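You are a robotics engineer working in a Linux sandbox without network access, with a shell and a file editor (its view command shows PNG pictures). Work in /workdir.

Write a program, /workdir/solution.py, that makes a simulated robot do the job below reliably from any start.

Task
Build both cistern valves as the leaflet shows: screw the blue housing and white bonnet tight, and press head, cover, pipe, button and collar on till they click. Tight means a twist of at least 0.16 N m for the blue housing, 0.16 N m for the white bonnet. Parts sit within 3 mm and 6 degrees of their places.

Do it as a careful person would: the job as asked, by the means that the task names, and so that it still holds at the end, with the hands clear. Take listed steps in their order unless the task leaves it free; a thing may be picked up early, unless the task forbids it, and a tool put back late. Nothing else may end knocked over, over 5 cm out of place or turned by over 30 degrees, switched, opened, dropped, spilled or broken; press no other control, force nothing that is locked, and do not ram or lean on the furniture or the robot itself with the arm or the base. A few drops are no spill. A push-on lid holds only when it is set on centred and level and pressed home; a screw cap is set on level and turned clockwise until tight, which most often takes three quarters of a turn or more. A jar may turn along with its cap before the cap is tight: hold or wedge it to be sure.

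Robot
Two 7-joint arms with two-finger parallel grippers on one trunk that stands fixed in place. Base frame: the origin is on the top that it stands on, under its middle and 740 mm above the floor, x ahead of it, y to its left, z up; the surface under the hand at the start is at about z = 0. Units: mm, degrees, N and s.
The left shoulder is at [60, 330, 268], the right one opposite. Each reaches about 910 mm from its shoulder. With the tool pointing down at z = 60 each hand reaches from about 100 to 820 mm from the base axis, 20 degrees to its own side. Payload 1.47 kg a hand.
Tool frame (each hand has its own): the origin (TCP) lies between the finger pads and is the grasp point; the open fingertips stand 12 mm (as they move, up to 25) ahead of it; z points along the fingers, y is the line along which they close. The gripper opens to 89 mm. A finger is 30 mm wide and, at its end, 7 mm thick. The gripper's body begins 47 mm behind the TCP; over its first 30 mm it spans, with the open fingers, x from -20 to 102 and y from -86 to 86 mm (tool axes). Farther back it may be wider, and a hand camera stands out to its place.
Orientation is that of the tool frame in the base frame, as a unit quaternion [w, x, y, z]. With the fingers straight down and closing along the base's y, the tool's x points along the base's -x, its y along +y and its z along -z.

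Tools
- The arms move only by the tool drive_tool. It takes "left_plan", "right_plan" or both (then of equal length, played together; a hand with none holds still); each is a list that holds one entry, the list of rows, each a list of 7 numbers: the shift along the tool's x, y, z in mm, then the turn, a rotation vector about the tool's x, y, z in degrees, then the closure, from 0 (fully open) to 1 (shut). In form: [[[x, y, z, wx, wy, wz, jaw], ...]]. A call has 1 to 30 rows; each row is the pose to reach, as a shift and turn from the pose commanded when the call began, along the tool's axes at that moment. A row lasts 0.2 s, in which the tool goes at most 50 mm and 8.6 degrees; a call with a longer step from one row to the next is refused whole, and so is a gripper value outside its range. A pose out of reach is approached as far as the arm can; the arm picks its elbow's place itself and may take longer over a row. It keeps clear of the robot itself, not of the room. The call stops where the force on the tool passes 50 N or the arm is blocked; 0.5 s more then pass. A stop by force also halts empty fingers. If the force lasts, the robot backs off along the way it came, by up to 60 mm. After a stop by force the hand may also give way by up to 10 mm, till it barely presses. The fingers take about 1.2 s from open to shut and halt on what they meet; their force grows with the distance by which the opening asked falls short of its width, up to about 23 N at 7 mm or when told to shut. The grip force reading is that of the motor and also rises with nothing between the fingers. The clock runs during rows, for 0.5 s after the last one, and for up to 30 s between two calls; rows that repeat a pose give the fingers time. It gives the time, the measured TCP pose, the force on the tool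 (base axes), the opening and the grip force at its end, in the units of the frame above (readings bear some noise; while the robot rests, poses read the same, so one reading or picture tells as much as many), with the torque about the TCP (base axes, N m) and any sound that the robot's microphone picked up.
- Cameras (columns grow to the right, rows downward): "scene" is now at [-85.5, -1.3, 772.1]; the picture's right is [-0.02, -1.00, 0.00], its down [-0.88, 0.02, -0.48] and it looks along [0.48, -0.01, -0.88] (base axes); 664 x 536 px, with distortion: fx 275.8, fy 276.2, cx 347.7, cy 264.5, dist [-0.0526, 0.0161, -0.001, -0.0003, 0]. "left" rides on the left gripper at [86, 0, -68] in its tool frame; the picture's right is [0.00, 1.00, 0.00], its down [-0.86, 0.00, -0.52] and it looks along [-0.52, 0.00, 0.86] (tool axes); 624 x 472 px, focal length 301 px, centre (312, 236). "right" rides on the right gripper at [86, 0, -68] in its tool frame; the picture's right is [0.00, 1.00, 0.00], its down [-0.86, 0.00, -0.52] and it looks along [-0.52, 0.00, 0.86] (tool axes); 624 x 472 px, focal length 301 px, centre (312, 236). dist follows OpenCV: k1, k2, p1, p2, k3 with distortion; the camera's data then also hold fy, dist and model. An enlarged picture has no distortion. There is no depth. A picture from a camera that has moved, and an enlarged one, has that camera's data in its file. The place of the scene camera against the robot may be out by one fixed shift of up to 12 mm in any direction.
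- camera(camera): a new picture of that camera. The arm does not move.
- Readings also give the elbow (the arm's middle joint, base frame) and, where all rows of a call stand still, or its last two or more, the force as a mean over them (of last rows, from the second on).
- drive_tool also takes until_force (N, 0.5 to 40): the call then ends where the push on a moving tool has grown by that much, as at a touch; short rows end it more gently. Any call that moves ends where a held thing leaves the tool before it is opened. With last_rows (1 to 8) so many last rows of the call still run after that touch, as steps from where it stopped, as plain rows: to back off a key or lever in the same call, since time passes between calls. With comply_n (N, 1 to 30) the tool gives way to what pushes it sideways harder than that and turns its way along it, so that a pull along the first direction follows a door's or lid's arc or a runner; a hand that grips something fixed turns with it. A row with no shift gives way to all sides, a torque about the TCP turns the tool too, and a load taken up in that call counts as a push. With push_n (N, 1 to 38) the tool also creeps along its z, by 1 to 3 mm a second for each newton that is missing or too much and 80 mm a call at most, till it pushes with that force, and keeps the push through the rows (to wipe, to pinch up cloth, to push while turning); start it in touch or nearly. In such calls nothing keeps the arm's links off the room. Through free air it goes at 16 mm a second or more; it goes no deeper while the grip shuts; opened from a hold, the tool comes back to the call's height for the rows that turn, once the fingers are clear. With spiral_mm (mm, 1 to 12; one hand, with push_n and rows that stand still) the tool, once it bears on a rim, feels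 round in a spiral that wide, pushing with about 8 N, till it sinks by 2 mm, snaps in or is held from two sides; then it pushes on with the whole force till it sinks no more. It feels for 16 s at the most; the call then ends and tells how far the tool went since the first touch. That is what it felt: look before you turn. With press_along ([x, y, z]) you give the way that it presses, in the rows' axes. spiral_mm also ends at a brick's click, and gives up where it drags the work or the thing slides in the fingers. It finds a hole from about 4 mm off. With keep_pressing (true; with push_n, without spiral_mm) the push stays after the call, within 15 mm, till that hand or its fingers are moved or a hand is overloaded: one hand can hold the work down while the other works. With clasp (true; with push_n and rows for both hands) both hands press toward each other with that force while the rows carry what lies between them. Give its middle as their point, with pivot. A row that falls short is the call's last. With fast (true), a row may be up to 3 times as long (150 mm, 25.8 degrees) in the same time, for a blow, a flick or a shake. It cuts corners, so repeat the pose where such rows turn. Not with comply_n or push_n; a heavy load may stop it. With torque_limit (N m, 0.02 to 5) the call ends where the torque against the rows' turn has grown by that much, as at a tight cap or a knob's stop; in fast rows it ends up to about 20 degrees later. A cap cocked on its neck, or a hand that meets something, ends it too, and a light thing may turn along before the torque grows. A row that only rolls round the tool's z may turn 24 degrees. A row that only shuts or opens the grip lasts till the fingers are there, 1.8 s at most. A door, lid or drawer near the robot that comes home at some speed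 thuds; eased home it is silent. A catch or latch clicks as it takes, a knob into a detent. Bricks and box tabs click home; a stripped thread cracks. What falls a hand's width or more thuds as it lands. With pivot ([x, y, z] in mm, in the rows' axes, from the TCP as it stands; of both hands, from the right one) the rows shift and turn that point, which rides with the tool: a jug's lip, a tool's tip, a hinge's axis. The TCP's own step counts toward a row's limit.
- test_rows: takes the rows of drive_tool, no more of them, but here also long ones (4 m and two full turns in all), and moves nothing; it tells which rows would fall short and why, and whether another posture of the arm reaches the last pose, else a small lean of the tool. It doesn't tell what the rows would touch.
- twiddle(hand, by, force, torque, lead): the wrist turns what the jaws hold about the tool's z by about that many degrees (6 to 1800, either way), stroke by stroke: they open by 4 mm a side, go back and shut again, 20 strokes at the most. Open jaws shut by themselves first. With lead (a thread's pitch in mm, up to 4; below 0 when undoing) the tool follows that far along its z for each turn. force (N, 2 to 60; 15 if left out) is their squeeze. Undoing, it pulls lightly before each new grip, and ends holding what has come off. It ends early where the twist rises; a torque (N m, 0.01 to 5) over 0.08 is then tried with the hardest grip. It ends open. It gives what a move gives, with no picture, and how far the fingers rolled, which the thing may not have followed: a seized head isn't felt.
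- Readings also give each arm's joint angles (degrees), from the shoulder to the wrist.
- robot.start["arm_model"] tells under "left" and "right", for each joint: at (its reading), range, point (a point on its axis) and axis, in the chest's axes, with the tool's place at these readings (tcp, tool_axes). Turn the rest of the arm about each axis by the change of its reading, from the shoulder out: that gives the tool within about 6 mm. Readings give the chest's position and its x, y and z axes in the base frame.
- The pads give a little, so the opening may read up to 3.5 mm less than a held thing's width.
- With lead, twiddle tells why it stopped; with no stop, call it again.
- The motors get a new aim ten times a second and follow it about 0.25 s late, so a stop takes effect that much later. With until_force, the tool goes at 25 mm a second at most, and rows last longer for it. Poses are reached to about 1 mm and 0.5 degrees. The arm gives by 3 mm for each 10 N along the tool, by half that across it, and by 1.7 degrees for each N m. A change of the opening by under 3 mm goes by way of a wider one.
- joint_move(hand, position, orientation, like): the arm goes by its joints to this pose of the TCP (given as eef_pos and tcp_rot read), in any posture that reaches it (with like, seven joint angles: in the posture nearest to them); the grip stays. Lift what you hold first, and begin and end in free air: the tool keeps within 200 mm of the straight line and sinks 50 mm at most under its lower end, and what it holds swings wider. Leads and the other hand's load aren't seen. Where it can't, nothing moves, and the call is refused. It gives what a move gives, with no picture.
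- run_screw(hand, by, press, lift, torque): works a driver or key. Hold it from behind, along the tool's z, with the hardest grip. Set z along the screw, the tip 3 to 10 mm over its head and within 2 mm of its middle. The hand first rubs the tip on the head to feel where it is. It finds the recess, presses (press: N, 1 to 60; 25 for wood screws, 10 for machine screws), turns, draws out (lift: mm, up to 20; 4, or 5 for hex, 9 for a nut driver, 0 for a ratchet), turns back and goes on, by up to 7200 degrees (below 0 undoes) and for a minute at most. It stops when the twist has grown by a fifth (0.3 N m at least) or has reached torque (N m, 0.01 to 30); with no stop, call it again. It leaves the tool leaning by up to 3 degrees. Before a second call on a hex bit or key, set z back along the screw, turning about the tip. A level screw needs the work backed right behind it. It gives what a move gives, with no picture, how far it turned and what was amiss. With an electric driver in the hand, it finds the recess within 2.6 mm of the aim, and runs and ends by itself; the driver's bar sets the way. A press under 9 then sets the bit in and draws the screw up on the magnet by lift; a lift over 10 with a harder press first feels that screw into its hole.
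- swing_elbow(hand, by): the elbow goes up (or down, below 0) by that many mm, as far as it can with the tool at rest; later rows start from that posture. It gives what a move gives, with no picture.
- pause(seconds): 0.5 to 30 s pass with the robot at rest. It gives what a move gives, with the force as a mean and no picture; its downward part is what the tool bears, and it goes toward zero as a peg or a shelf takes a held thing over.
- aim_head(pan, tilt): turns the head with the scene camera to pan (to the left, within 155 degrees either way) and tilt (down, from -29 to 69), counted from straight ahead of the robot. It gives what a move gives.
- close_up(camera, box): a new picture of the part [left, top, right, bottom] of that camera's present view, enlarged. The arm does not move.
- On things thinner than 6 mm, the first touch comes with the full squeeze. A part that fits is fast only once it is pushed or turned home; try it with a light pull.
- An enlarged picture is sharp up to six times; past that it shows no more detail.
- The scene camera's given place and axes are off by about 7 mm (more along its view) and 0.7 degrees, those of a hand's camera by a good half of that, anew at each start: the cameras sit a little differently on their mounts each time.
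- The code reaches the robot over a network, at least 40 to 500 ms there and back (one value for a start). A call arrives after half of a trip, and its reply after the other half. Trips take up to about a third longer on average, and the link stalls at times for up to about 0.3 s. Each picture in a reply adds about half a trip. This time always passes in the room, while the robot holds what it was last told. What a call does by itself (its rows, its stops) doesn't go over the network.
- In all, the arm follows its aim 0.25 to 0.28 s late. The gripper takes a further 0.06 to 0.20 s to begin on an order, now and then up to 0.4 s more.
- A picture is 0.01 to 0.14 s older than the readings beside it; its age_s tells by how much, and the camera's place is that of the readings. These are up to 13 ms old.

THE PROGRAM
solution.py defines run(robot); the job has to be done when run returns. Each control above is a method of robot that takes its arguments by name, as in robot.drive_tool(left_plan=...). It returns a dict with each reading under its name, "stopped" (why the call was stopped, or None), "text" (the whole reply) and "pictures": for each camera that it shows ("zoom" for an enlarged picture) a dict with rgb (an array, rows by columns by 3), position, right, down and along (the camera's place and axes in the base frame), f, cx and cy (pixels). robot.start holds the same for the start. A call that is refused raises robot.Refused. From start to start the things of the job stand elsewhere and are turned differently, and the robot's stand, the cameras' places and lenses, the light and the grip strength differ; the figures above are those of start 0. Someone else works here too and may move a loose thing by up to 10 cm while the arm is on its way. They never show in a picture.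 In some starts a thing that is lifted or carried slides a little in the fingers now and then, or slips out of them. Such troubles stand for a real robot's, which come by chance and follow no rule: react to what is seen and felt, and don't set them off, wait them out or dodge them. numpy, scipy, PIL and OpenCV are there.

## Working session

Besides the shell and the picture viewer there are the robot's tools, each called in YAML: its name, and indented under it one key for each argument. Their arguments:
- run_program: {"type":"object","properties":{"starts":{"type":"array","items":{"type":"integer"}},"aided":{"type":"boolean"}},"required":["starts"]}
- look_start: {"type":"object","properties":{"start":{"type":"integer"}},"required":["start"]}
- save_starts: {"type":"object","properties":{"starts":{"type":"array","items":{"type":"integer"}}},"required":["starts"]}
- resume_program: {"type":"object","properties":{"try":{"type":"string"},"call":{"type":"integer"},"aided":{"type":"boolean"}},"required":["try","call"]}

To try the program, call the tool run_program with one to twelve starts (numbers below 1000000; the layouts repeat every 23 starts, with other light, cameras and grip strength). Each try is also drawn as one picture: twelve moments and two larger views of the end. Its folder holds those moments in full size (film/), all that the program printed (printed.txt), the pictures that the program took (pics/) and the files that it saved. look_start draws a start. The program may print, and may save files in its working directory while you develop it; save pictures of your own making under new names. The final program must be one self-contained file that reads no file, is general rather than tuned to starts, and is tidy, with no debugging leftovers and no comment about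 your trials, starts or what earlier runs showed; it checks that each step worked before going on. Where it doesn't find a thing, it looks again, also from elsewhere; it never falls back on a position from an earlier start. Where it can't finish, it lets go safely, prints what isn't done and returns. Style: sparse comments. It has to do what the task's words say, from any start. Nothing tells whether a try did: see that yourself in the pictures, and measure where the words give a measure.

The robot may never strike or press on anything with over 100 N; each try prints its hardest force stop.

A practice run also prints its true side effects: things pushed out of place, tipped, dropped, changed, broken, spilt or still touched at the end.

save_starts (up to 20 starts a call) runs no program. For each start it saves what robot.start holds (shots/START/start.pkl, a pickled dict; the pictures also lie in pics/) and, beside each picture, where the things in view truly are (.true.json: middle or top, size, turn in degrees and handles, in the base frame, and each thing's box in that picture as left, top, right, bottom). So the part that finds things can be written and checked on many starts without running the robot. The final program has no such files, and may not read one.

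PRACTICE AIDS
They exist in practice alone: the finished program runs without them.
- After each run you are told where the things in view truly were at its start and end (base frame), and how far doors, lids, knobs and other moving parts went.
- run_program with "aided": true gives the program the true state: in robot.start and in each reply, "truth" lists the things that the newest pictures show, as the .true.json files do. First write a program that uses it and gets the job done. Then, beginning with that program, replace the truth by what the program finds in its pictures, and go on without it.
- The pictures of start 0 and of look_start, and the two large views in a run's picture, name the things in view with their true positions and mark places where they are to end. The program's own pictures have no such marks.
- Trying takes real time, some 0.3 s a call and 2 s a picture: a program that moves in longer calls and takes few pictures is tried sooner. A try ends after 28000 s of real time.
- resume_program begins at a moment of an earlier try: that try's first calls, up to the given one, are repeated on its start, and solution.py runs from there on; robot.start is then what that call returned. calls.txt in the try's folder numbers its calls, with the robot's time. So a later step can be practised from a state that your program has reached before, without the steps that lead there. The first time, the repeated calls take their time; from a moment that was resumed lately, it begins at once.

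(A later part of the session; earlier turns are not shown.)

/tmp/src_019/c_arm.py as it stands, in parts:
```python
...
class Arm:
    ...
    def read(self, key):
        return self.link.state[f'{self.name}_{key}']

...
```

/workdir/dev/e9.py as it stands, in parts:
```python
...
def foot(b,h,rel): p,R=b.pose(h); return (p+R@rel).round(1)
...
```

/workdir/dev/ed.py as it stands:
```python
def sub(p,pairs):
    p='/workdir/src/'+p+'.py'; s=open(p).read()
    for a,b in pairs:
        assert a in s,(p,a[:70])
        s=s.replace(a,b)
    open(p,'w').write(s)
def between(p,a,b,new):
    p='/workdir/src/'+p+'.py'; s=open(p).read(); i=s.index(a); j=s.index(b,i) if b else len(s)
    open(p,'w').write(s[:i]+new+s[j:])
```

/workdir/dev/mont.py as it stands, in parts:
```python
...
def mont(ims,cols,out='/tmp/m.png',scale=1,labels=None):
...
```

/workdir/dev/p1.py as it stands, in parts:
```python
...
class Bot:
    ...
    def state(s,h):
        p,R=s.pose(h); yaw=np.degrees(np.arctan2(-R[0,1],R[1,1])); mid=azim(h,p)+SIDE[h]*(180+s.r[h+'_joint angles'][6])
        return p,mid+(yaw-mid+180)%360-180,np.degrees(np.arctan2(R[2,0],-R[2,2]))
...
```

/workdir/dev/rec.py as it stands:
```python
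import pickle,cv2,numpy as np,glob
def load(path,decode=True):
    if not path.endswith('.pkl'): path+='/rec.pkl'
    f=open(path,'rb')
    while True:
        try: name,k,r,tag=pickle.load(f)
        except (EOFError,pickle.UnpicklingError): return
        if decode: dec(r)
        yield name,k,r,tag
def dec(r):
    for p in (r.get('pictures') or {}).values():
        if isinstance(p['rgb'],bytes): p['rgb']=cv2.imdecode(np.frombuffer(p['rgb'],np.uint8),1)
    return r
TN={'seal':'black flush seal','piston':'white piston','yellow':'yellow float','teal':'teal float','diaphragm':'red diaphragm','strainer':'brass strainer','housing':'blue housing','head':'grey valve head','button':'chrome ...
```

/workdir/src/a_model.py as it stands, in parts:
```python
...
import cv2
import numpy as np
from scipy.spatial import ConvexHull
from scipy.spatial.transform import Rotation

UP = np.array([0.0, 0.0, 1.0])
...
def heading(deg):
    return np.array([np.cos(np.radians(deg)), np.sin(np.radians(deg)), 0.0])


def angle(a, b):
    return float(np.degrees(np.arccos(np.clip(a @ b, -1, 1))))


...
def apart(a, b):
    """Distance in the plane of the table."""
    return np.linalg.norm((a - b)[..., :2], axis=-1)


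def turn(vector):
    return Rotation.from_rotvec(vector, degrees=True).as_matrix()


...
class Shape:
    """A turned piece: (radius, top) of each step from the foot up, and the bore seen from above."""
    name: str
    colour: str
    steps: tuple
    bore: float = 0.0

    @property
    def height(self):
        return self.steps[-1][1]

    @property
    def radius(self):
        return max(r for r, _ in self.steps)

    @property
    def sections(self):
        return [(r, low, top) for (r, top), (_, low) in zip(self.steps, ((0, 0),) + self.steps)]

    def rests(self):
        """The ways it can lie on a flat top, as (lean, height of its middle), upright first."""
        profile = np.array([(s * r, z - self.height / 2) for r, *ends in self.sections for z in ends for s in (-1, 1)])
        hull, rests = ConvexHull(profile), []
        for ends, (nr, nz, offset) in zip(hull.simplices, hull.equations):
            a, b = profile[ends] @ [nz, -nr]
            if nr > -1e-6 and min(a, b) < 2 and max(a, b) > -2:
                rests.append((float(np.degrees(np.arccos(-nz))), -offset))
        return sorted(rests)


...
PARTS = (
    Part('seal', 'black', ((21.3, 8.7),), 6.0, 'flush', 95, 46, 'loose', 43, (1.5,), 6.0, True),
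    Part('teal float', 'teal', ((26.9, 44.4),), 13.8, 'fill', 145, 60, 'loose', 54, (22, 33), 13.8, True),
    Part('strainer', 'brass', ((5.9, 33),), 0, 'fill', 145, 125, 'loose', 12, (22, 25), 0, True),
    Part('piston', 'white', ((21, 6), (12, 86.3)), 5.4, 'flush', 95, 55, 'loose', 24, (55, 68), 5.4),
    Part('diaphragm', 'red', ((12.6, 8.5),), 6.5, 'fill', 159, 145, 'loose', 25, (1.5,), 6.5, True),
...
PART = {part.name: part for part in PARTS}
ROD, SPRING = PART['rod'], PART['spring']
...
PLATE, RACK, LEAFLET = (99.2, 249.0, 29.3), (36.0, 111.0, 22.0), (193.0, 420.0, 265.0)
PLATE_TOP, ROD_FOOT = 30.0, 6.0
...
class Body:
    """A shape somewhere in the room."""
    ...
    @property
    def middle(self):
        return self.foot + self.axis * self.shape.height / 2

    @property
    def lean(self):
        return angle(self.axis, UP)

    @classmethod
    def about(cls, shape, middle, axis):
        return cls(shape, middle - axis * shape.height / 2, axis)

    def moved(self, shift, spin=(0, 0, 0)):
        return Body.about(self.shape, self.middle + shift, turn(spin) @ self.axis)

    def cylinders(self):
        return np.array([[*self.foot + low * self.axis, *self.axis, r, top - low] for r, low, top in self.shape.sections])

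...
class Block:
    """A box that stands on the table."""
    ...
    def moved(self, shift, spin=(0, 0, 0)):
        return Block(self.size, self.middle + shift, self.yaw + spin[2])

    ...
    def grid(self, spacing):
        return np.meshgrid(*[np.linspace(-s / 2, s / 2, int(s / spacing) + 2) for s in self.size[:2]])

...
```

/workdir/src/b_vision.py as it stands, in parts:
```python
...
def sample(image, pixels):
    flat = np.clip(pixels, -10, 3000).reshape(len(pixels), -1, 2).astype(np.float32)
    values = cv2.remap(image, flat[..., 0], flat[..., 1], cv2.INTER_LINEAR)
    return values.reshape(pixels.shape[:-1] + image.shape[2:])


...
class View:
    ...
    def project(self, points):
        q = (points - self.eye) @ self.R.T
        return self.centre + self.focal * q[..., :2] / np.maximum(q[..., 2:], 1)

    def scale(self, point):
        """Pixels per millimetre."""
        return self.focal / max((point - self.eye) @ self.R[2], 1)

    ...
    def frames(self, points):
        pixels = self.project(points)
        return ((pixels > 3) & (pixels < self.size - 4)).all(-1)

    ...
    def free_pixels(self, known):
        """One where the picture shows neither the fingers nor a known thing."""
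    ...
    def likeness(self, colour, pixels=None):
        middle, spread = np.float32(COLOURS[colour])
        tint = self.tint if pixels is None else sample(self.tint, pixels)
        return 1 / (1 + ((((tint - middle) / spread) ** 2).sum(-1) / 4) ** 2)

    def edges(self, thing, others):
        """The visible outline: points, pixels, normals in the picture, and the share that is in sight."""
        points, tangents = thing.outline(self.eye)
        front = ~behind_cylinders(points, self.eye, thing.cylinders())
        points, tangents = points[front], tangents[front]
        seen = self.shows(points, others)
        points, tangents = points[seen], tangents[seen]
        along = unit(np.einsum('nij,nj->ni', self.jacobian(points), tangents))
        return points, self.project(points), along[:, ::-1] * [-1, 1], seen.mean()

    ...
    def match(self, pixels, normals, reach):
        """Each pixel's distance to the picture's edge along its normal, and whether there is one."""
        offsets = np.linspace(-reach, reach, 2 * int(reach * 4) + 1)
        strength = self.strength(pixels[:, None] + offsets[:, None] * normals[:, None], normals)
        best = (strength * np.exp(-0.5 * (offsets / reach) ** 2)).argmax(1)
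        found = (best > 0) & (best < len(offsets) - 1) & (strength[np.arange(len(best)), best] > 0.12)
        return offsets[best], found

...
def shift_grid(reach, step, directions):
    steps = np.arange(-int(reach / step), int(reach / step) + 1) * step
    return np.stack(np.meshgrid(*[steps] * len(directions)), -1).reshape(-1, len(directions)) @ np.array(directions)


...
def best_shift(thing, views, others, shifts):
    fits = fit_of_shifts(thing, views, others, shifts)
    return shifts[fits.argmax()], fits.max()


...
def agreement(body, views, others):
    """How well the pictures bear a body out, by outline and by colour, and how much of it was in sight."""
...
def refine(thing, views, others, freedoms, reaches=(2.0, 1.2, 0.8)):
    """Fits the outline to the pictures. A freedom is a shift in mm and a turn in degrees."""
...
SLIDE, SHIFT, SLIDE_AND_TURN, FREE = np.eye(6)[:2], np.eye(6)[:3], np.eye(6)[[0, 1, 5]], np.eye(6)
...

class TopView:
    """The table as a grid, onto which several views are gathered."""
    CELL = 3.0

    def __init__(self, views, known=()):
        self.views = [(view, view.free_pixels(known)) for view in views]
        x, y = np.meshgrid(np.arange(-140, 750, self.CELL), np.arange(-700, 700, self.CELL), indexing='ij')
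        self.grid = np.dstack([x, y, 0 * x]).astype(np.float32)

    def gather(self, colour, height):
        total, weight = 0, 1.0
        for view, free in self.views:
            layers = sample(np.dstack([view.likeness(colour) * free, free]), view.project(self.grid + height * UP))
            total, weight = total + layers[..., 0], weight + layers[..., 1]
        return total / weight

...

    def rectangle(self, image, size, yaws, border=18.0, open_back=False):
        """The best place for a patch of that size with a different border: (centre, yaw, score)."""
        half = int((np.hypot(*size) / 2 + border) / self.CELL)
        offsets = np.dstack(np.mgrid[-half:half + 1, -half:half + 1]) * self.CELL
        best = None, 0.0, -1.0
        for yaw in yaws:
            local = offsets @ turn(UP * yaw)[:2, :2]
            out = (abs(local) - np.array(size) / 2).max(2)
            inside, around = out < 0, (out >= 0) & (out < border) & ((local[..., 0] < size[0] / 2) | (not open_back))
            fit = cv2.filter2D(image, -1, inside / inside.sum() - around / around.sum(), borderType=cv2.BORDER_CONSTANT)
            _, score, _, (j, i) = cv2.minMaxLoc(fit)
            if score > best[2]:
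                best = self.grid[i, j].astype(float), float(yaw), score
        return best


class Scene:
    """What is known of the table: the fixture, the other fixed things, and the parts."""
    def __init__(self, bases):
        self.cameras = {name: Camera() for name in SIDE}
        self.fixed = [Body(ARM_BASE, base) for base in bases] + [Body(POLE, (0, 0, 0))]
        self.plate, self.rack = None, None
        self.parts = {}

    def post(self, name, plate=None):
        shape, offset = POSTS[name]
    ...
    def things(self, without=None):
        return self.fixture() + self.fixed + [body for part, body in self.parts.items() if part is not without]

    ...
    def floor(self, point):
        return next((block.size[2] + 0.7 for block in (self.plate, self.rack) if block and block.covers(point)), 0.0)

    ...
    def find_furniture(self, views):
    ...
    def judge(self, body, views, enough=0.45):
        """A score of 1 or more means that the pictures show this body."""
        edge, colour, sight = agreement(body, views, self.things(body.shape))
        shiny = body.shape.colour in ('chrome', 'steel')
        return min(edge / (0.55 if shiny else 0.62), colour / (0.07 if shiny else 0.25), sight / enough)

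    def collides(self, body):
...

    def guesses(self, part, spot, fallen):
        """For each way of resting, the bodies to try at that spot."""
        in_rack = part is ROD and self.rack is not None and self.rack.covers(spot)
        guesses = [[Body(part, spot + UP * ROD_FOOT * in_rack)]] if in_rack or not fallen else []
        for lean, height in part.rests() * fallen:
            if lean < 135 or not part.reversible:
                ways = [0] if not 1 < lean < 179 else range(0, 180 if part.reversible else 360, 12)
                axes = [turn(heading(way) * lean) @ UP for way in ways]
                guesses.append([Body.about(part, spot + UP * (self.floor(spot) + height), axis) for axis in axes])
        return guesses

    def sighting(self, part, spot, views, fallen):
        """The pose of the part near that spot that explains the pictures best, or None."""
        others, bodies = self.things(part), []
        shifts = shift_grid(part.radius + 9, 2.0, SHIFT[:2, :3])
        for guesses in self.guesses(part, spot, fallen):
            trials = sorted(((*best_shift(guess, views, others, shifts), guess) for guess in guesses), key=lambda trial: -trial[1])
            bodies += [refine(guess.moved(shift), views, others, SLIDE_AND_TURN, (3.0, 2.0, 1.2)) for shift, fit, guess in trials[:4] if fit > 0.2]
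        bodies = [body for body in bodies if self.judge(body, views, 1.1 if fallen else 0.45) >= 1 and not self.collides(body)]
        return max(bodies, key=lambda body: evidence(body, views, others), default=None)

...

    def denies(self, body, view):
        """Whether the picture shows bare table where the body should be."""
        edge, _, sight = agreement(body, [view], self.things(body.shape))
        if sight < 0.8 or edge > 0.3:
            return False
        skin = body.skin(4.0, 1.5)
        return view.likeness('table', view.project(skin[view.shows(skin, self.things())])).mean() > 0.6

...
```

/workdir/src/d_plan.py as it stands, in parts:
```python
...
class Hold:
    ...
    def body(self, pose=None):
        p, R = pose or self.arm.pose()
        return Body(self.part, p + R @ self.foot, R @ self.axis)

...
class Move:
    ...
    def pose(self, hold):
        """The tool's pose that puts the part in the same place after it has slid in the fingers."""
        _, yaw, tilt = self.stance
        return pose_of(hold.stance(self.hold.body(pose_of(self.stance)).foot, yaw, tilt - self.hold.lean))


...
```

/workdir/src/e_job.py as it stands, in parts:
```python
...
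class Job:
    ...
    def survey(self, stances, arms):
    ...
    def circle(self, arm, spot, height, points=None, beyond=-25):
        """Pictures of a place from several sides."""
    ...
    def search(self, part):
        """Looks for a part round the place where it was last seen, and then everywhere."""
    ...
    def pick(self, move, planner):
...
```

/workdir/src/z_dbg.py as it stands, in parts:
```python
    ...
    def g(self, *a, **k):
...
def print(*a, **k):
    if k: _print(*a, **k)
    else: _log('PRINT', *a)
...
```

View /tmp/m.png

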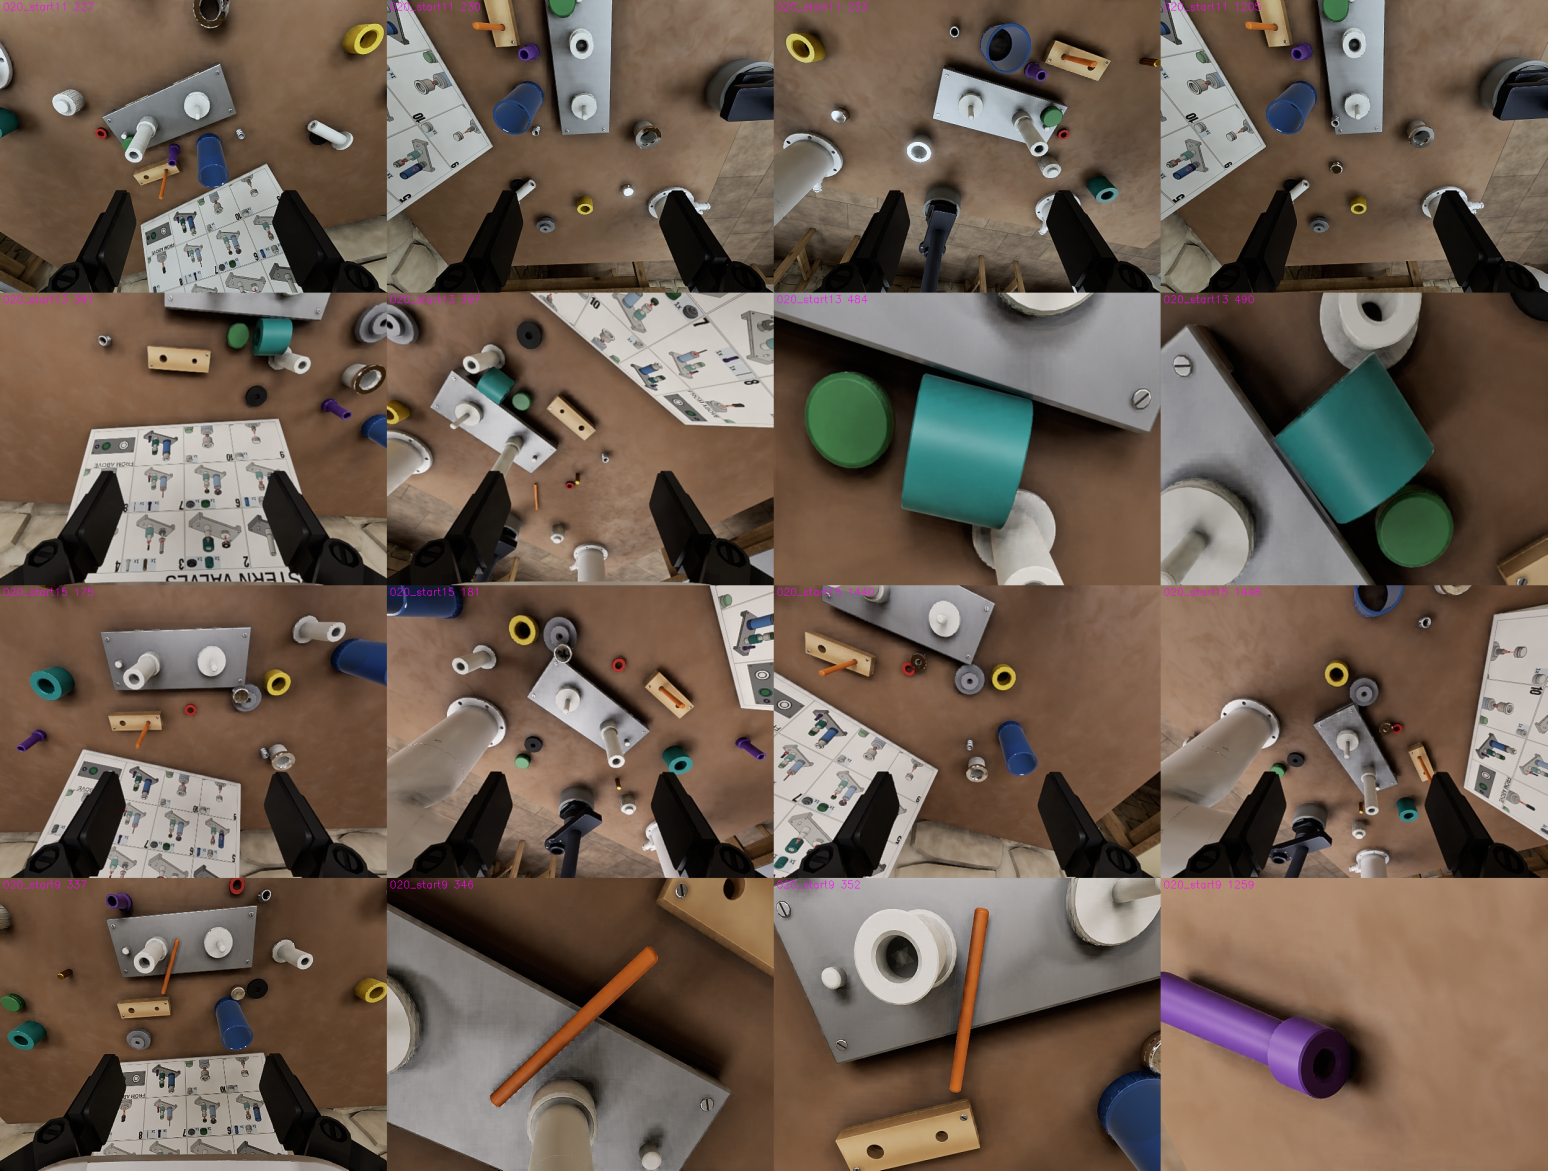

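```bash
cd /workdir; cat > dev/epi.py <<'EOF'
"""episodes of search/examine -> dev/epi_BATCH.pkl"""
import re,sys,glob,ast,pickle,numpy as np
sys.path.insert(0,'/workdir/dev')
from rec import *
out=[]
for d in sorted(glob.glob(f'/workdir/runs/{sys.argv[1]}_*')):
    eps=[]; s0=e0=None; seen=set(); trial=0
    for l in open(d+'/log.txt'):
        m=re.match(r' *(\d+) +[\d.]+ +(.*)',l)
        if not m: continue
        n,t=int(m[1]),m[2]
        if t.startswith('= calibrate'):
            mounts=dict(zip(('left','right'),[ast.literal_eval(x) for x in re.findall(r'\[[^\]]*,[^\]]*,[^\]]*,[^\]]*,[^\]]*\]',t)]))
            q=re.search(r'\](\[[^\]]*\])(\S+)',t); plate=(ast.literal_eval(q[1]),float(q[2])); nsurvey=n
        if t.startswith('TRIAL'): trial+=1
        if t.startswith('> search'): s0=n; part=t[9:].strip(); k=0
        if t.startswith('= sightings') and s0 is not None:
            k+=1; key=(trial,part,k,re.search(r'TRUE (\[.*?\])',t)[1] if 'TRUE' in t else '')
            if key not in seen: seen.add(key); eps.append(dict(kind='search',part=part,a=s0,b=n,round=k,log=t))
        if t.startswith('> examine'): e0=n; q=re.match(r'> examine <(.*?) (\[.*?\]) lean (\S+)>',t); ep=q[1]; guess=(ast.literal_eval(q[2]),float(q[3]))
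        if t.startswith('< examine'):
            key=(trial,ep,tuple(np.round(np.array(guess[0])/15)))
            if key not in seen: seen.add(key); eps.append(dict(kind='examine',part=ep,a=e0,b=n,guess=guess,log=t))
    truth={}; pics=[]; survey=[]; state=None
    for i,(name,k,r,tag) in enumerate(load(d,False)):
        if 'left_eef_pos' in r: state=r
        for t in r.get('truth') or []: truth[t['name']]=dict(t,call=i)
        if name in('camera','close_up'):
            a=k['camera']; p=(i,name,a,list(r['pictures'].values())[0],state[a+'_eef_pos'],state[a+'_tcp_rot'],state[a+'_gripper_width'],k.get('box'))
            pics.append(p)
            if i<=nsurvey and name=='camera': survey.append(p)
        for e in eps:
            if e['b']==i:
                e.update(run=d.split('/')[-1],truth=dict(truth),pics=[p for p in pics if p[0]>e['a'] and p[1]==('camera' if e['kind']=='search' else 'close_up')])
    out.append(dict(run=d.split('/')[-1],mounts=mounts,plate=plate,survey=survey,eps=[e for e in eps if 'pics' in e]))
    print(d,len(eps))
pickle.dump(out,open(f'/workdir/dev/epi_{sys.argv[1]}.pkl','wb'))
EOF
python3 dev/epi.py 020; ls -la dev/epi_020.pkl; df -h /workdir | tail -1
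cat > dev/t8.py <<'EOF'
import sys,pickle,time
sys.path.insert(0,'/workdir/dev')
from rec import TN
for f in ('a_model','b_vision'): exec(open(f'/workdir/src/{f}.py').read())
def pic(p): return dict(p,rgb=cv2.imdecode(np.frombuffer(p['rgb'],np.uint8),1))
def view(sc,p):
    q=p[5]; return View(pic(p[3]),sc.cameras[p[2]],(np.array(p[4]),Rotation.from_quat(q[1:]+q[:1]).as_matrix()),p[6])
def true_of(e,part):
    t=e['truth'].get(TN[part.name.split()[0]]); return t and (np.array(t['centre'],float),t['tilt'])
def episodes(batch,kind,pick=lambda e:True):
    for run in pickle.load(open(f'/workdir/dev/epi_{batch}.pkl','rb')):
        eps=[e for e in run['eps'] if e['kind']==kind and pick(e)]
        if not eps: continue
        sc=Scene([np.array([60,330,0.]),np.array([60,-330,0.])]); sc.plate=Block(PLATE,*run['plate'])
        for n,m in run['mounts'].items(): sc.cameras[n].mount=np.array(m)
        sc.survey=[view(sc,p) for p in run['survey']]; sc.find_furniture(sc.survey)
        for e in eps:
            part=PART[e['part']]; sc.parts={}
            for p in PARTS:
                t=true_of(e,p)
                if t and p is not part and t[0][2]>0 and (t[1]<12 or t[1]>168): sc.parts[p]=Body.about(p,t[0]-0.4*UP,UP*(1 if t[1]<90 else -1))
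            yield sc,e,part,[view(sc,p) for p in e['pics']]
def err(body,e,part):
    m,tilt=true_of(e,part); dl=abs(body.lean-tilt)
    if part.reversible: dl=min(dl,abs(180-body.lean-tilt))
    return float(np.linalg.norm(body.middle-m)),float(dl)
if __name__=='__main__':
    for sc,e,part,views in episodes(sys.argv[1],'examine'):
        m,tilt=true_of(e,part); g=e['guess']
        if abs(tilt-g[1])>5 or 'False' in e['log']: print(e['run'],e['b'],part.name,len(views),g,m,tilt,e['log'][13:18])
EOF
python3 dev/t8.py 020
```

```text
/workdir/runs/020_start10 9
/workdir/runs/020_start11 23
/workdir/runs/020_start13 33
/workdir/runs/020_start14 37
/workdir/runs/020_start15 33
/workdir/runs/020_start9 28
-rw-r--r-- 1 agent agent 291582116 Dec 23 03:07 dev/epi_020.pkl
/dev/vda        252G  5.6G   76G   7% /
020_start11 245 piston 3 ([297.4, -94.3, 30.0], 0.0) [469. 242.  21.] 91 False
020_start11 1078 diaphragm 3 ([348.8, -387.0, 0.0], 0.0) [ 348. -387.    5.] 180 True 
020_start11 1150 teal float 3 ([362.9, -351.8, 0.0], 0.0) [ 360. -354.   27.] 12 True 
020_start11 1219 spring 3 ([298.1, -137.7, 37.7], 90.0) [339.  38.  41.] 0 True 
020_start13 262 spring 3 ([280.1, 277.7, 37.7], 90.0) [235. 360.   8.] 90 False
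020_start13 343 spring 3 ([398.9, -30.8, 0.0], 0.0) [399. -31.  11.] 180 True 
020_start13 490 teal float 3 ([368.5, 273.8, 26.9], 90.0) [374. 252.  26.] 90 False
020_start13 547 teal float 3 ([366.2, 273.3, 26.9], 90.0) [374. 252.  26.] 90 False
020_start14 268 rod 3 ([290.1, -82.9, 3.9], 90.0) [310. -91.  26.] 65 False
020_start14 602 button 3 ([257.0, -83.2, 44.7], 90.0) [338.  46.  15.] 90 False
020_start14 613 button 3 ([252.8, 5.6, 30.0], 0.0) [338.  46.  15.] 90 False
020_start14 734 button 3 ([518.6, -267.3, 0.0], 0.0) [ 519. -267.    9.] 180 True 
020_start14 844 strainer 3 ([339.5, -419.2, 0.0], 0.0) [ 340. -420.   17.] 180 True 
020_start15 96 yellow float 3 ([291.1, 337.4, 0.0], 0.0) [291. 338.  15.] 180 True 
020_start15 158 cover 3 ([30.1, 195.7, 16.8], 180.0) [ 30. 196.   9.] 0 True 
020_start15 190 button 3 ([249.9, 218.1, 30.0], 0.0) [306. 265.  39.] 0 False
020_start15 239 button 3 ([260.5, 102.5, 30.0], 0.0) [306. 265.  39.] 0 False
020_start15 290 button 1 ([-27.7, 341.9, 14.7], 90.0) [306. 265.  39.] 0 False
020_start15 309 button 3 ([252.6, 204.0, 30.0], 0.0) [306. 265.  39.] 0 False
020_start15 476 button 3 ([258.6, 102.6, 46.8], 180.0) [306. 265.  39.] 0 False
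020_start15 1492 piston 1 ([-92.5, 358.6, 21.5], 96.4) [-59. 333.  17.] 96 False
020_start9 93 seal 3 ([348.3, 297.4, 0.0], 0.0) [348. 297.   5.] 180 True 
020_start9 289 strainer 3 ([281.9, -89.3, -0.0], 0.0) [281. -90.  17.] 180 True 
020_start9 352 rod 3 ([230.1, 132.7, 33.9], 90.0) [283. 120.  34.] 90 False
020_start9 539 rod 3 ([235.1, 145.6, 33.9], 90.0) [283. 120.  34.] 90 False
020_start9 1227 diaphragm 3 ([524.7, 497.0, 0.0], 0.0) [525. 496.   5.] 180 True 
020_start9 1259 pipe 2 ([-11.7, 129.6, 14.5], 95.4) [-40. 139.  12.] 95 False
```

```bash
cd /workdir; cat > /tmp/d2.py <<'EOF'
import sys; sys.path.insert(0,'/workdir/dev')
from t8 import *; from mont import mont
R={r['run']:r for r in pickle.load(open('/workdir/dev/epi_020.pkl','rb'))}
ims=[]
for run,part in (('020_start15','button'),('020_start11','piston')):
    r=R[run]; e=[e for e in r['eps'] if e['kind']=='search' and e['part']==part and e['round']==2][0]; n=0
    for p in e['pics']:
        o=[s for s in r['survey'] if s[2]==p[2] and np.linalg.norm(np.array(s[4])-p[4])<5]
        if o and p[2]=='left' and n<4:
            n+=1
            a,b=[np.log(cv2.GaussianBlur(pic(x[3])['rgb'].astype(np.float32),(0,0),1.0)+12) for x in (o[0],p)]
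            d=b-a; print(np.array(o[0][4])-p[4],np.median(d,(0,1)).round(3)); d-=np.median(d,(0,1))
            ims.append(np.clip(128+d*200,0,255).astype(np.uint8))
mont(ims,4,scale=0.62,labels=['']*len(ims))
EOF
python3 /tmp/d2.py
```

```text
[-0.7  1.7  0.9] [0.108 0.109 0.11 ]
[ 2.   0.9 -2.7] [-0.02  -0.019 -0.018]
[ 0.1 -2.   0. ] [-0.057 -0.057 -0.057]
[0.6 1.  1.8] [-0.072 -0.071 -0.069]
[-0.3 -1.4 -0.6] [0.014 0.013 0.013]
[-0.6  2.6 -1.3] [0.04 0.04 0.04]
[0.  0.4 0.9] [0.001 0.001 0.001]
[-2.1 -0.1 -0.2] [0.026 0.026 0.026]
```

View /tmp/m.png

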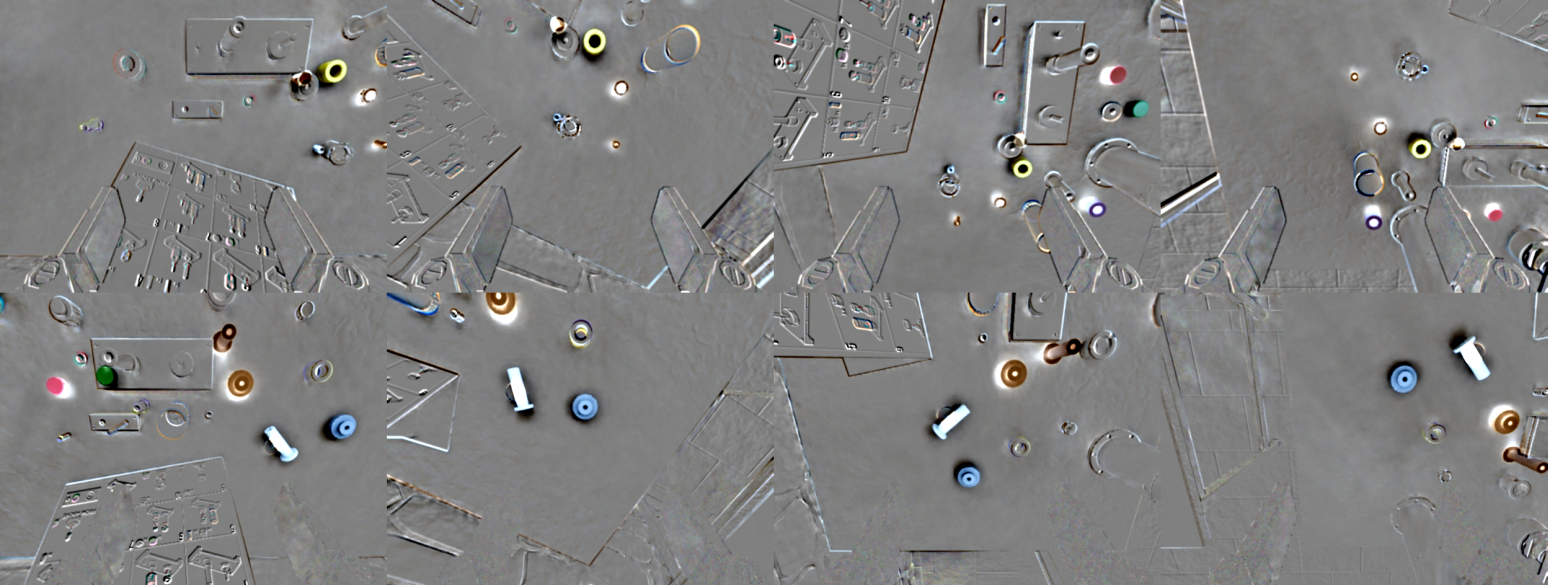

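```bash
cd /workdir; cp -r src /tmp/src_020; cat > /tmp/e.py <<'EOF'
import sys; sys.path.insert(0,'/workdir/dev')
from ed import *
sub('a_model',[('''    def rests(self):
        """The ways''','''    @property
    def span(self):
        """From the middle to the farthest rim."""
        return float(np.hypot(self.radius, self.height / 2))

    @property
    def shiny(self):
        return self.colour in ('chrome', 'steel')

    def rests(self):
        """The ways'''),
('''    @classmethod
    def about(''','''    @property
    def bottom(self):
        slope = np.sin(np.radians(self.lean))
        return self.foot[2] + min(z * self.axis[2] - r * slope for r, *ends in self.shape.sections for z in ends)

    @classmethod
    def about('''),
('import numpy as np\n','import numpy as np\nfrom numpy.lib.stride_tricks import sliding_window_view\n')])
sub('b_vision',[('''        shiny = body.shape.colour in ('chrome', 'steel')
''','''        shiny = body.shape.shiny
'''),
('''class TopView:''','''class EdgeMap:
    """A view's edges round a place, coarse and sorted by direction, for trying many poses at once."""
    CELL, BINS = 2.0, 8

    def __init__(self, view, shape, middle, shifts):
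        self.view, self.zoom = view, 1 / (self.CELL * view.scale(middle))
        offsets = np.round((view.project(middle + shifts) - view.project(middle)) * self.zoom).astype(int)
        self.offsets, self.corner = (offsets - offsets.min(0)).T, offsets.min(0)
        window = self.offsets.max(1) + 1
        self.pad = int(window.max() + 2 * shape.span / self.CELL)
        own = 1.0 if shape.shiny else 0.3 + 0.7 * np.minimum(2 * cv2.dilate(view.likeness(shape.colour), np.ones((7, 7))), 1)
        gx, gy = view.slopes
        disc = cv2.getStructuringElement(cv2.MORPH_ELLIPSE, (2 * int(0.7 / self.zoom) + 1,) * 2)
        layers = []
        for nx, ny, _ in map(heading, np.arange(self.BINS) * 180 / self.BINS):
            strength = np.linalg.norm(gx * nx + gy * ny, axis=-1) - np.linalg.norm(gx * ny - gy * nx, axis=-1)
            spread = cv2.dilate(np.float32(own * np.tanh(np.maximum(strength, 0) / 0.4)), disc)
            layer = cv2.resize(spread, None, fx=self.zoom, fy=self.zoom, interpolation=cv2.INTER_AREA)
            layer = np.maximum(layer, 0.7 * cv2.dilate(layer, np.ones((3, 3))))
            layers.append(np.pad(layer - 0.45, self.pad))
        self.windows = sliding_window_view(np.array(layers), window[::-1], (1, 2))

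    def evidence(self, body):
        """For each of the shifts."""
        _, pixels, normals, _ = self.view.edges(body, [])
        bins = np.round(np.arctan2(normals[:, 1], normals[:, 0]) / np.pi * self.BINS).astype(int) % self.BINS
        columns, rows = (pixels * self.zoom).astype(int).T + self.corner[:, None] + self.pad
        return self.windows[bins, rows, columns].sum(0)[self.offsets[1], self.offsets[0]]


def all_axes(part):
    """Directions for a part's axis, the closer together the longer it is."""
    step, axes = min(500 / part.span, 22.5), []
    for lean in np.linspace(0, 180, 2 * round(90 / step) + 1):
        long = part.height > 3 * part.radius
        if (lean <= 90 or not part.reversible) and not (long and 15 < min(lean, 180 - lean) < 50):
            count = max(round(360 / step * np.sin(np.radians(lean))), 1)
            axes += [turn(heading(360 * k / count) * lean) @ UP for k in range(count)]
    return axes


def rough_poses(part, middle, views, reach, count):
    """The poses near a place that fit the views best, however the part lies."""
    level = shift_grid(reach, 2.0, SHIFT[:2, :3])
    heights = np.arange(2, PLATE_TOP + 14 + part.span, 2.0)
    shifts = (level[:, None] + (heights - middle[2])[:, None] * UP).reshape(-1, 3)
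    maps, poses = [EdgeMap(view, part, middle, shifts) for view in views], []
    for axis in all_axes(part):
        body = Body.about(part, middle, axis)
        bottoms = body.bottom + shifts[:, 2]
        scores = np.where((bottoms > -2) & (bottoms < PLATE_TOP + 14), sum(edges.evidence(body) for edges in maps), -np.inf)
        poses.append((scores.max(), body.moved(shifts[scores.argmax()])))
    return [body for _, body in sorted(poses, key=lambda pose: -pose[0])[:count]]


class TopView:'''),
('''    def sighting(self''','''    def at_rest(self, body):
        """The body in each of its ways of lying flat on what is under it."""
        way = np.degrees(np.arctan2(body.axis[1], body.axis[0])) + 90
        rests = [rest for rest in body.shape.rests() if abs(rest[0] - body.lean) < 25 or abs(rest[0] + body.lean - 180) < 25]
        spot = body.middle * [1, 1, 0] + self.floor(body.middle) * UP
        return [Body.about(body.shape, spot + height * UP, turn(heading(way + 180 * flip) * lean) @ UP)
                for lean, height in rests for flip in range(1 + (1 < lean < 179)) if lean < 135 or not body.shape.reversible]

    def pose_near(self, part, middle, views):
        """How the part lies near that place, or None if the views don't show it."""
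        others = self.things(part)
        views = [view for view in views if view.frames(middle)]
        if len(views) < 2:
            return None
        middle = rough_poses(part, middle, views, 16 + part.span / 3, 1)[0].middle
        rated = []
        for body in rough_poses(part, middle, views, 8, 10):
            body = refine(body, views, others, FREE, (4.0, 3.0, 2.0, 1.2))
            rated.append((evidence(body, views, others), body))
        for _, body in sorted(rated, key=lambda pair: -pair[0])[:3]:
            for flat in self.at_rest(body):
                flat = refine(flat, views, others, SLIDE_AND_TURN, (3.0, 2.0, 1.2))
                rated.append((1.12 * evidence(flat, views, others), flat))
        body = max(rated, key=lambda pair: pair[0])[1]
        if part.reversible and body.lean > 91:
            body = Body.about(part, body.middle, -body.axis)
        return body if self.judge(body, views, 0.9) >= 1 and body.bottom > -3 else None

    def sighting(self''')])
EOF
python3 /tmp/e.py; cat > dev/t9.py <<'EOF'
import sys; sys.path.insert(0,'/workdir/dev')
from t8 import *
half=int(sys.argv[2]); rng=np.random.default_rng(0); n=0
names=sys.argv[3:]
for i,(sc,e,part,views) in enumerate(episodes(sys.argv[1],'examine',lambda e:(not names or e['part'] in names) and e['b']%2==half)):
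    m,tilt=true_of(e,part); g=np.array(e['guess'][0]); there=apart(g,m)<part.height/2+25
    start=m+rng.uniform(-9,9,3) if there else g+UP*part.height/2*(e['guess'][1]<5)
    t=time.time(); b=sc.pose_near(part,start,views); t=time.time()-t; n+=1
    er=b and err(b,e,part)
    if (there and (not b or er[0]>2.5 or er[1]>3.5)) or (b and not there): print(e['run'],e['b'],part.name,len(views),'there' if there else 'ABSENT',m,tilt,b and (b.middle.round(1),round(b.lean),np.round(agreement(b,views,sc.things(part)),2)),round(t),flush=True)
print(n,'cases',t)
EOF
(OMP_NUM_THREADS=1 python3 dev/t9.py 020 0 > /tmp/a.txt 2>&1 & OMP_NUM_THREADS=1 python3 dev/t9.py 020 1 > /tmp/b.txt 2>&1; wait); cat /tmp/a.txt /tmp/b.txt
```

```text
020_start13 262 spring 3 ABSENT [235. 360.   8.] 90 (array([305.1, 251.4,  37.7]), 90, array([0.77, 0.9 , 1.17])) 2
020_start14 622 button 3 there [338.  46.  15.] 90 (array([336.7,  43.4,  16.8]), 86, array([0.73, 0.36, 2.24])) 2
020_start15 190 button 3 ABSENT [306. 265.  39.] 0 (array([255.5, 204.9,  34.6]), 15, array([0.86, 0.67, 0.91])) 2
020_start15 1492 piston 1 there [-59. 333.  17.] 96 None 0
42 cases 4.551694869995117
020_start14 509 cover 3 there [ 369. -420.   19.] 90 (array([ 368.8, -420.4,   17.9]), 86, array([0.68, 0.64, 3.  ])) 2
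020_start14 613 button 3 ABSENT [338.  46.  15.] 90 (array([250.2,   3. ,  37.7]), 27, array([0.62, 0.91, 1.31])) 2
020_start9 321 button 3 there [351. 253.   9.] 0 None 3
020_start9 1259 pipe 2 there [-40. 139.  12.] 95 None 0
43 cases 0.0005910396575927734
```

```bash
cd /workdir; cat > dev/t10.py <<'EOF'
import sys; sys.path.insert(0,'/workdir/dev')
from t8 import *; from mont import mont
want=[tuple(a.split(':')) for a in sys.argv[2:]]; ims=[]
for sc,e,part,views in episodes(sys.argv[1],'examine',lambda e:(e['run'].split('start')[1],str(e['b'])) in want):
    m,tilt=true_of(e,part); judge=sc.judge; sc.judge=lambda *a:2; b=sc.pose_near(part,m+[3,3,0],views); sc.judge=judge
    print(e['run'],e['b'],m,tilt,b and (b.middle.round(1),round(b.lean),np.round(agreement(b,views,sc.things(part)),2)))
    for v,p in zip(views,e['pics']):
        im=pic(p[3])['rgb'].copy()
        if b:
            for x,y in v.edges(b,sc.things(part))[1]: cv2.circle(im,(int(x),int(y)),1,(0,255,0),-1)
        ims.append(im)
mont(ims,3,scale=0.6,labels=['']*len(ims))
EOF
python3 dev/t10.py 020 9:321 14:622 15:190
```

```text
020_start14 622 [338.  46.  15.] 90 (array([338.6,  45.5,  14.7]), 90, array([0.75, 0.24, 2.52]))
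020_start15 190 [306. 265.  39.] 0 None
020_start9 321 [351. 253.   9.] 0 None
```

View /tmp/m.png

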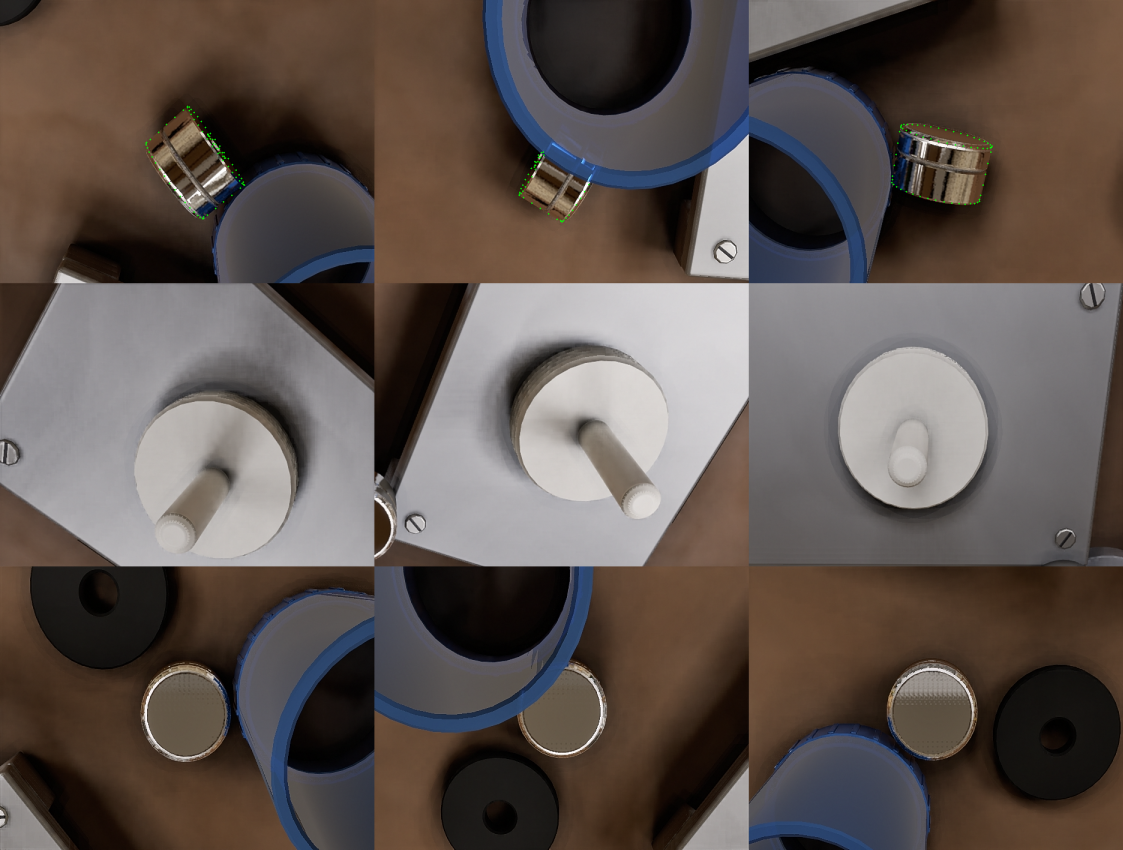

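```bash
cd /workdir; cat > /tmp/e.py <<'EOF'
import sys; sys.path.insert(0,'/workdir/dev')
from ed import *
between('b_vision','    def pose_near(','    def denies(','''    def pose_near(self, part, middle, views):
        """How the part lies near that place, or None if the views don't show it."""
        others = self.things(part)
        views = [view for view in views if view.frames(middle)]
        if len(views) < 2:
            return None
        middle = rough_poses(part, middle, views, 16 + part.span / 3, 1)[0].middle
        free = [refine(body, views, others, FREE, (4.0, 3.0, 2.0, 1.2)) for body in rough_poses(part, middle, views, 8, 10)]
        free = sorted(((evidence(body, views, others), body) for body in free), key=lambda pair: -pair[0])[:4]
        flat = [refine(rest, views, others, SLIDE_AND_TURN, (3.0, 2.0, 1.2)) for _, body in free for rest in self.at_rest(body)]
        for _, body in sorted(free + [(1.2 * evidence(body, views, others), body) for body in flat], key=lambda pair: -pair[0]):
            if body.bottom > -2.5 and self.judge(body, views, 1.4) >= 1 and not self.collides(body):
                return Body.about(part, body.middle, -body.axis) if part.reversible and body.lean > 91 else body
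        return None

    def find_standing(self, part, views):
        """Looks for the part upright on the table, or in its rack."""
        others, found = self.things(part), []
        known = [thing for thing in others if not (isinstance(thing, Block) and part is ROD)]
        shifts = shift_grid(part.radius + 9, 2.0, SHIFT[:2, :3])
        for spot in TopView(views, known).blobs(part):
            near = sorted((view for view in views if view.frames(spot)), key=lambda view: -view.scale(spot))[:6]
            guess = Body(part, spot + UP * ROD_FOOT * (part is ROD))
            shift, fit = best_shift(guess, near, others, shifts)
            if fit > 0.2:
                body = refine(guess.moved(shift), near, others, SLIDE, (3.0, 2.0, 1.2))
                if self.judge(body, near) >= 1 and not self.collides(body):
                    found.append((np.dot(agreement(body, near, others)[:2], (1, 0.2)), body))
                    if found[-1][0] > 0.92:
                        break
        if found:
            self.parts[part] = max(found, key=lambda pair: pair[0])[1]

    def find_missing(self, views):
        plain = ('grey', 'white', 'steel', 'chrome')
        for part in sorted(PARTS, key=lambda p: (plain.index(p.colour) if p.colour in plain else -1, -p.radius)):
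            if part not in self.parts:
                self.find_standing(part, views)

    def remember(self, views):
        self.first_views, self.first_parts = views, dict(self.parts)

    def novelty(self, view, part):
        """Where the picture shows something like the part that the first picture from there did not."""
        first = min(self.first_views, key=lambda old: np.linalg.norm(old.eye - view.eye) + angle(old.R[0], view.R[0]))
        if np.linalg.norm(first.eye - view.eye) > 8 or angle(first.R[0], view.R[0]) > 2:
            return 0.6 * view.likeness(part.colour) * view.free_pixels(self.things(part))
        moved = [body for other, body in self.parts.items() if body is not self.first_parts.get(other)]
        like = 1.0 if part.shiny else 0.25 + 0.75 * view.likeness(part.colour)
        return like * view.change_from(first) * (1 - view.likeness('table')) * view.free_pixels(moved)

    def sightings(self, part, views):
        """The places where something like the part has turned up, the clearest first."""
        top, images, found = TopView(views), [self.novelty(view, part) for view in views], []
        for height in (5, 20, 35, 50):
            image = cv2.GaussianBlur(top.mean(images, height), (0, 0), max(0.45 * part.span / top.CELL, 1))
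            found += [(score, spot + height * UP) for score, spot in top.peaks(image, part.span + 10, 6)]
        places = []
        for _, place in sorted(found, key=lambda pair: -pair[0]):
            if all(apart(place, other) > part.span + 15 for other in places):
                places.append(place)
        return places

''')
between('b_vision','    def guesses(','    def at_rest(','')
between('b_vision','    def gather(','    def rectangle(','''    def mean(self, images, height):
        """The mean over the views of an image of each, at that height over each cell."""
        total, weight = 0, 1.0
        for image, (view, free) in zip(images, self.views):
            layers = sample(np.dstack([np.float32(image * free), free]), view.project(self.grid + height * UP))
            total, weight = total + layers[..., 0], weight + layers[..., 1]
        return total / weight

    def gather(self, colour, height):
        return self.mean([view.likeness(colour) for view, _ in self.views], height)

    def peaks(self, image, spacing, count):
        size = 2 * int(spacing / self.CELL) + 1
        tops = np.argwhere((image == cv2.dilate(image, np.ones((size, size), np.uint8))) & (image > 0.01))
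        return [(image[i, j], self.grid[i, j].astype(float)) for i, j in tops[np.argsort(-image[tuple(tops.T)])[:count]]]

    def blobs(self, shape):
        """The places where a spot of the shape's colour and size stands out most."""
        image = cv2.GaussianBlur(self.gather(shape.colour, 0.7 * shape.height), (0, 0), max(0.7 * shape.radius / self.CELL, 0.8))
        line = np.ones((1, int((3 * shape.radius + shape.height + 20) / self.CELL)), np.uint8)
        image -= np.maximum(*[cv2.morphologyEx(image, cv2.MORPH_OPEN, kernel) for kernel in (line, line.T)])
        return [spot for _, spot in self.peaks(image, max(shape.radius, 15), 12)]

''')
sub('b_vision',[('''    def edges(self, thing, others):''','''    def change_from(self, old):
        """From 0 to 1, how far each pixel differs from all near it in an older view from the same place."""
        near = np.ones((5, 5), np.uint8)
        beyond = np.maximum(self.tint - cv2.dilate(old.tint, near), cv2.erode(old.tint, near) - self.tint)
        return np.clip((beyond / [0.12, 0.12, 0.4]).max(2) - 0.3, 0, 1)

    def edges(self, thing, others):'''),
('''        self.parts = {}

''','''        self.parts, self.first_parts, self.first_views = {}, {}, []

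''')])
EOF
python3 /tmp/e.py; cat > dev/t11.py <<'EOF'
import sys; sys.path.insert(0,'/workdir/dev')
from t8 import *
for sc,e,part,views in episodes(sys.argv[1],'search',lambda e:e['round']==2):
    m,tilt=true_of(e,part); run=[r for r in sc.__dict__.setdefault('_r',[])]
    sc.first_views=sc.survey
    first={}
    for p,b in sc.parts.items():
        t=e['truth'][TN[p.name.split()[0]]]
        if np.linalg.norm(np.array(t['centre'][:2])-START[e['run']][p.name][:2])<4 if (START:=globals().get('START') or {d.split('/')[-1]:{m[1]:np.array(eval(m[2])) for m in __import__('re').finditer(r'sightings (.*?) \[\d+\].*?TRUE (\[.*?\])',open(d+'/log.txt').read()[:9000])} for d in __import__('glob').glob('/workdir/runs/%s_*'%sys.argv[1])}) and p.name in START[e['run']] else False: first[p]=b
    sc.first_parts=first
    t=time.time(); pl=sc.sightings(part,views[3:]); t=time.time()-t
    d=[round(float(apart(q,m))) for q in pl[:5]]
    print(e['run'],e['b'],part.name,len(views)-3,len(first),m,tilt,d,pl and pl[0].round(),round(t),flush=True)
EOF
python3 dev/t11.py 020
```

```text
020_start10 124 collar 12 14 [-588.  867. -716.] 81 [1178, 673, 975, 1252, 1064] [133. -64.   5.] 1
020_start10 890 housing 12 12 [ 120. -212.   58.] 127 [11, 196] [ 109. -214.   35.] 1
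020_start10 984 housing 12 12 [ 123. -222.   28.] 90 [22, 204] [ 103. -232.    5.] 1
020_start11 285 piston 12 12 [469. 242.  21.] 91 [13, 405, 689] [478. 251.  20.] 1
020_start11 1140 teal float 12 10 [ 360. -354.   27.] 12 [6, 621, 220, 728, 485] [ 364. -349.   20.] 1
020_start11 1302 spring 12 7 [339.  38.  41.] 0 [385, 264, 220, 354, 2] [ 367. -346.    5.] 1
020_start13 252 spring 12 12 [235. 360.   8.] 90 [395, 4, 362, 442, 395] [133. -22.   5.] 1
020_start13 436 teal float 12 10 [374. 252.  26.] 90 [4, 346, 145, 377, 440] [370. 254.  20.] 1
020_start14 213 rod 12 13 [310. -91.  26.] 65 [11, 385, 187, 458, 367] [319. -97.   5.] 1
020_start14 994 pipe 12 7 [ 301. -121.   56.] 59 [3, 301, 270, 368, 307] [ 298. -121.   50.] 1
020_start15 228 button 12 11 [306. 265.  39.] 0 [4, 385, 364, 355, 68] [310. 263.  50.] 1
020_start15 1485 piston 12 5 [-59. 333.  17.] 96 [25, 613, 670, 786, 497] [-80. 347.  20.] 1
020_start9 186 teal float 12 12 [ 414. -237.   23.] 0 [3, 796, 530, 376, 729] [ 412. -235.   20.] 1
020_start9 390 rod 12 9 [283. 120.  34.] 90 [386, 10, 168, 427, 441] [ 421. -241.    5.] 1
020_start9 1217 diaphragm 12 8 [525. 496.   5.] 180 [3, 38, 443, 743, 450] [523. 494.   5.] 1
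020_start9 1297 pipe 12 7 [-40. 139.  12.] 95 [4, 593, 342, 560, 363] [-44. 137.   5.] 1
```

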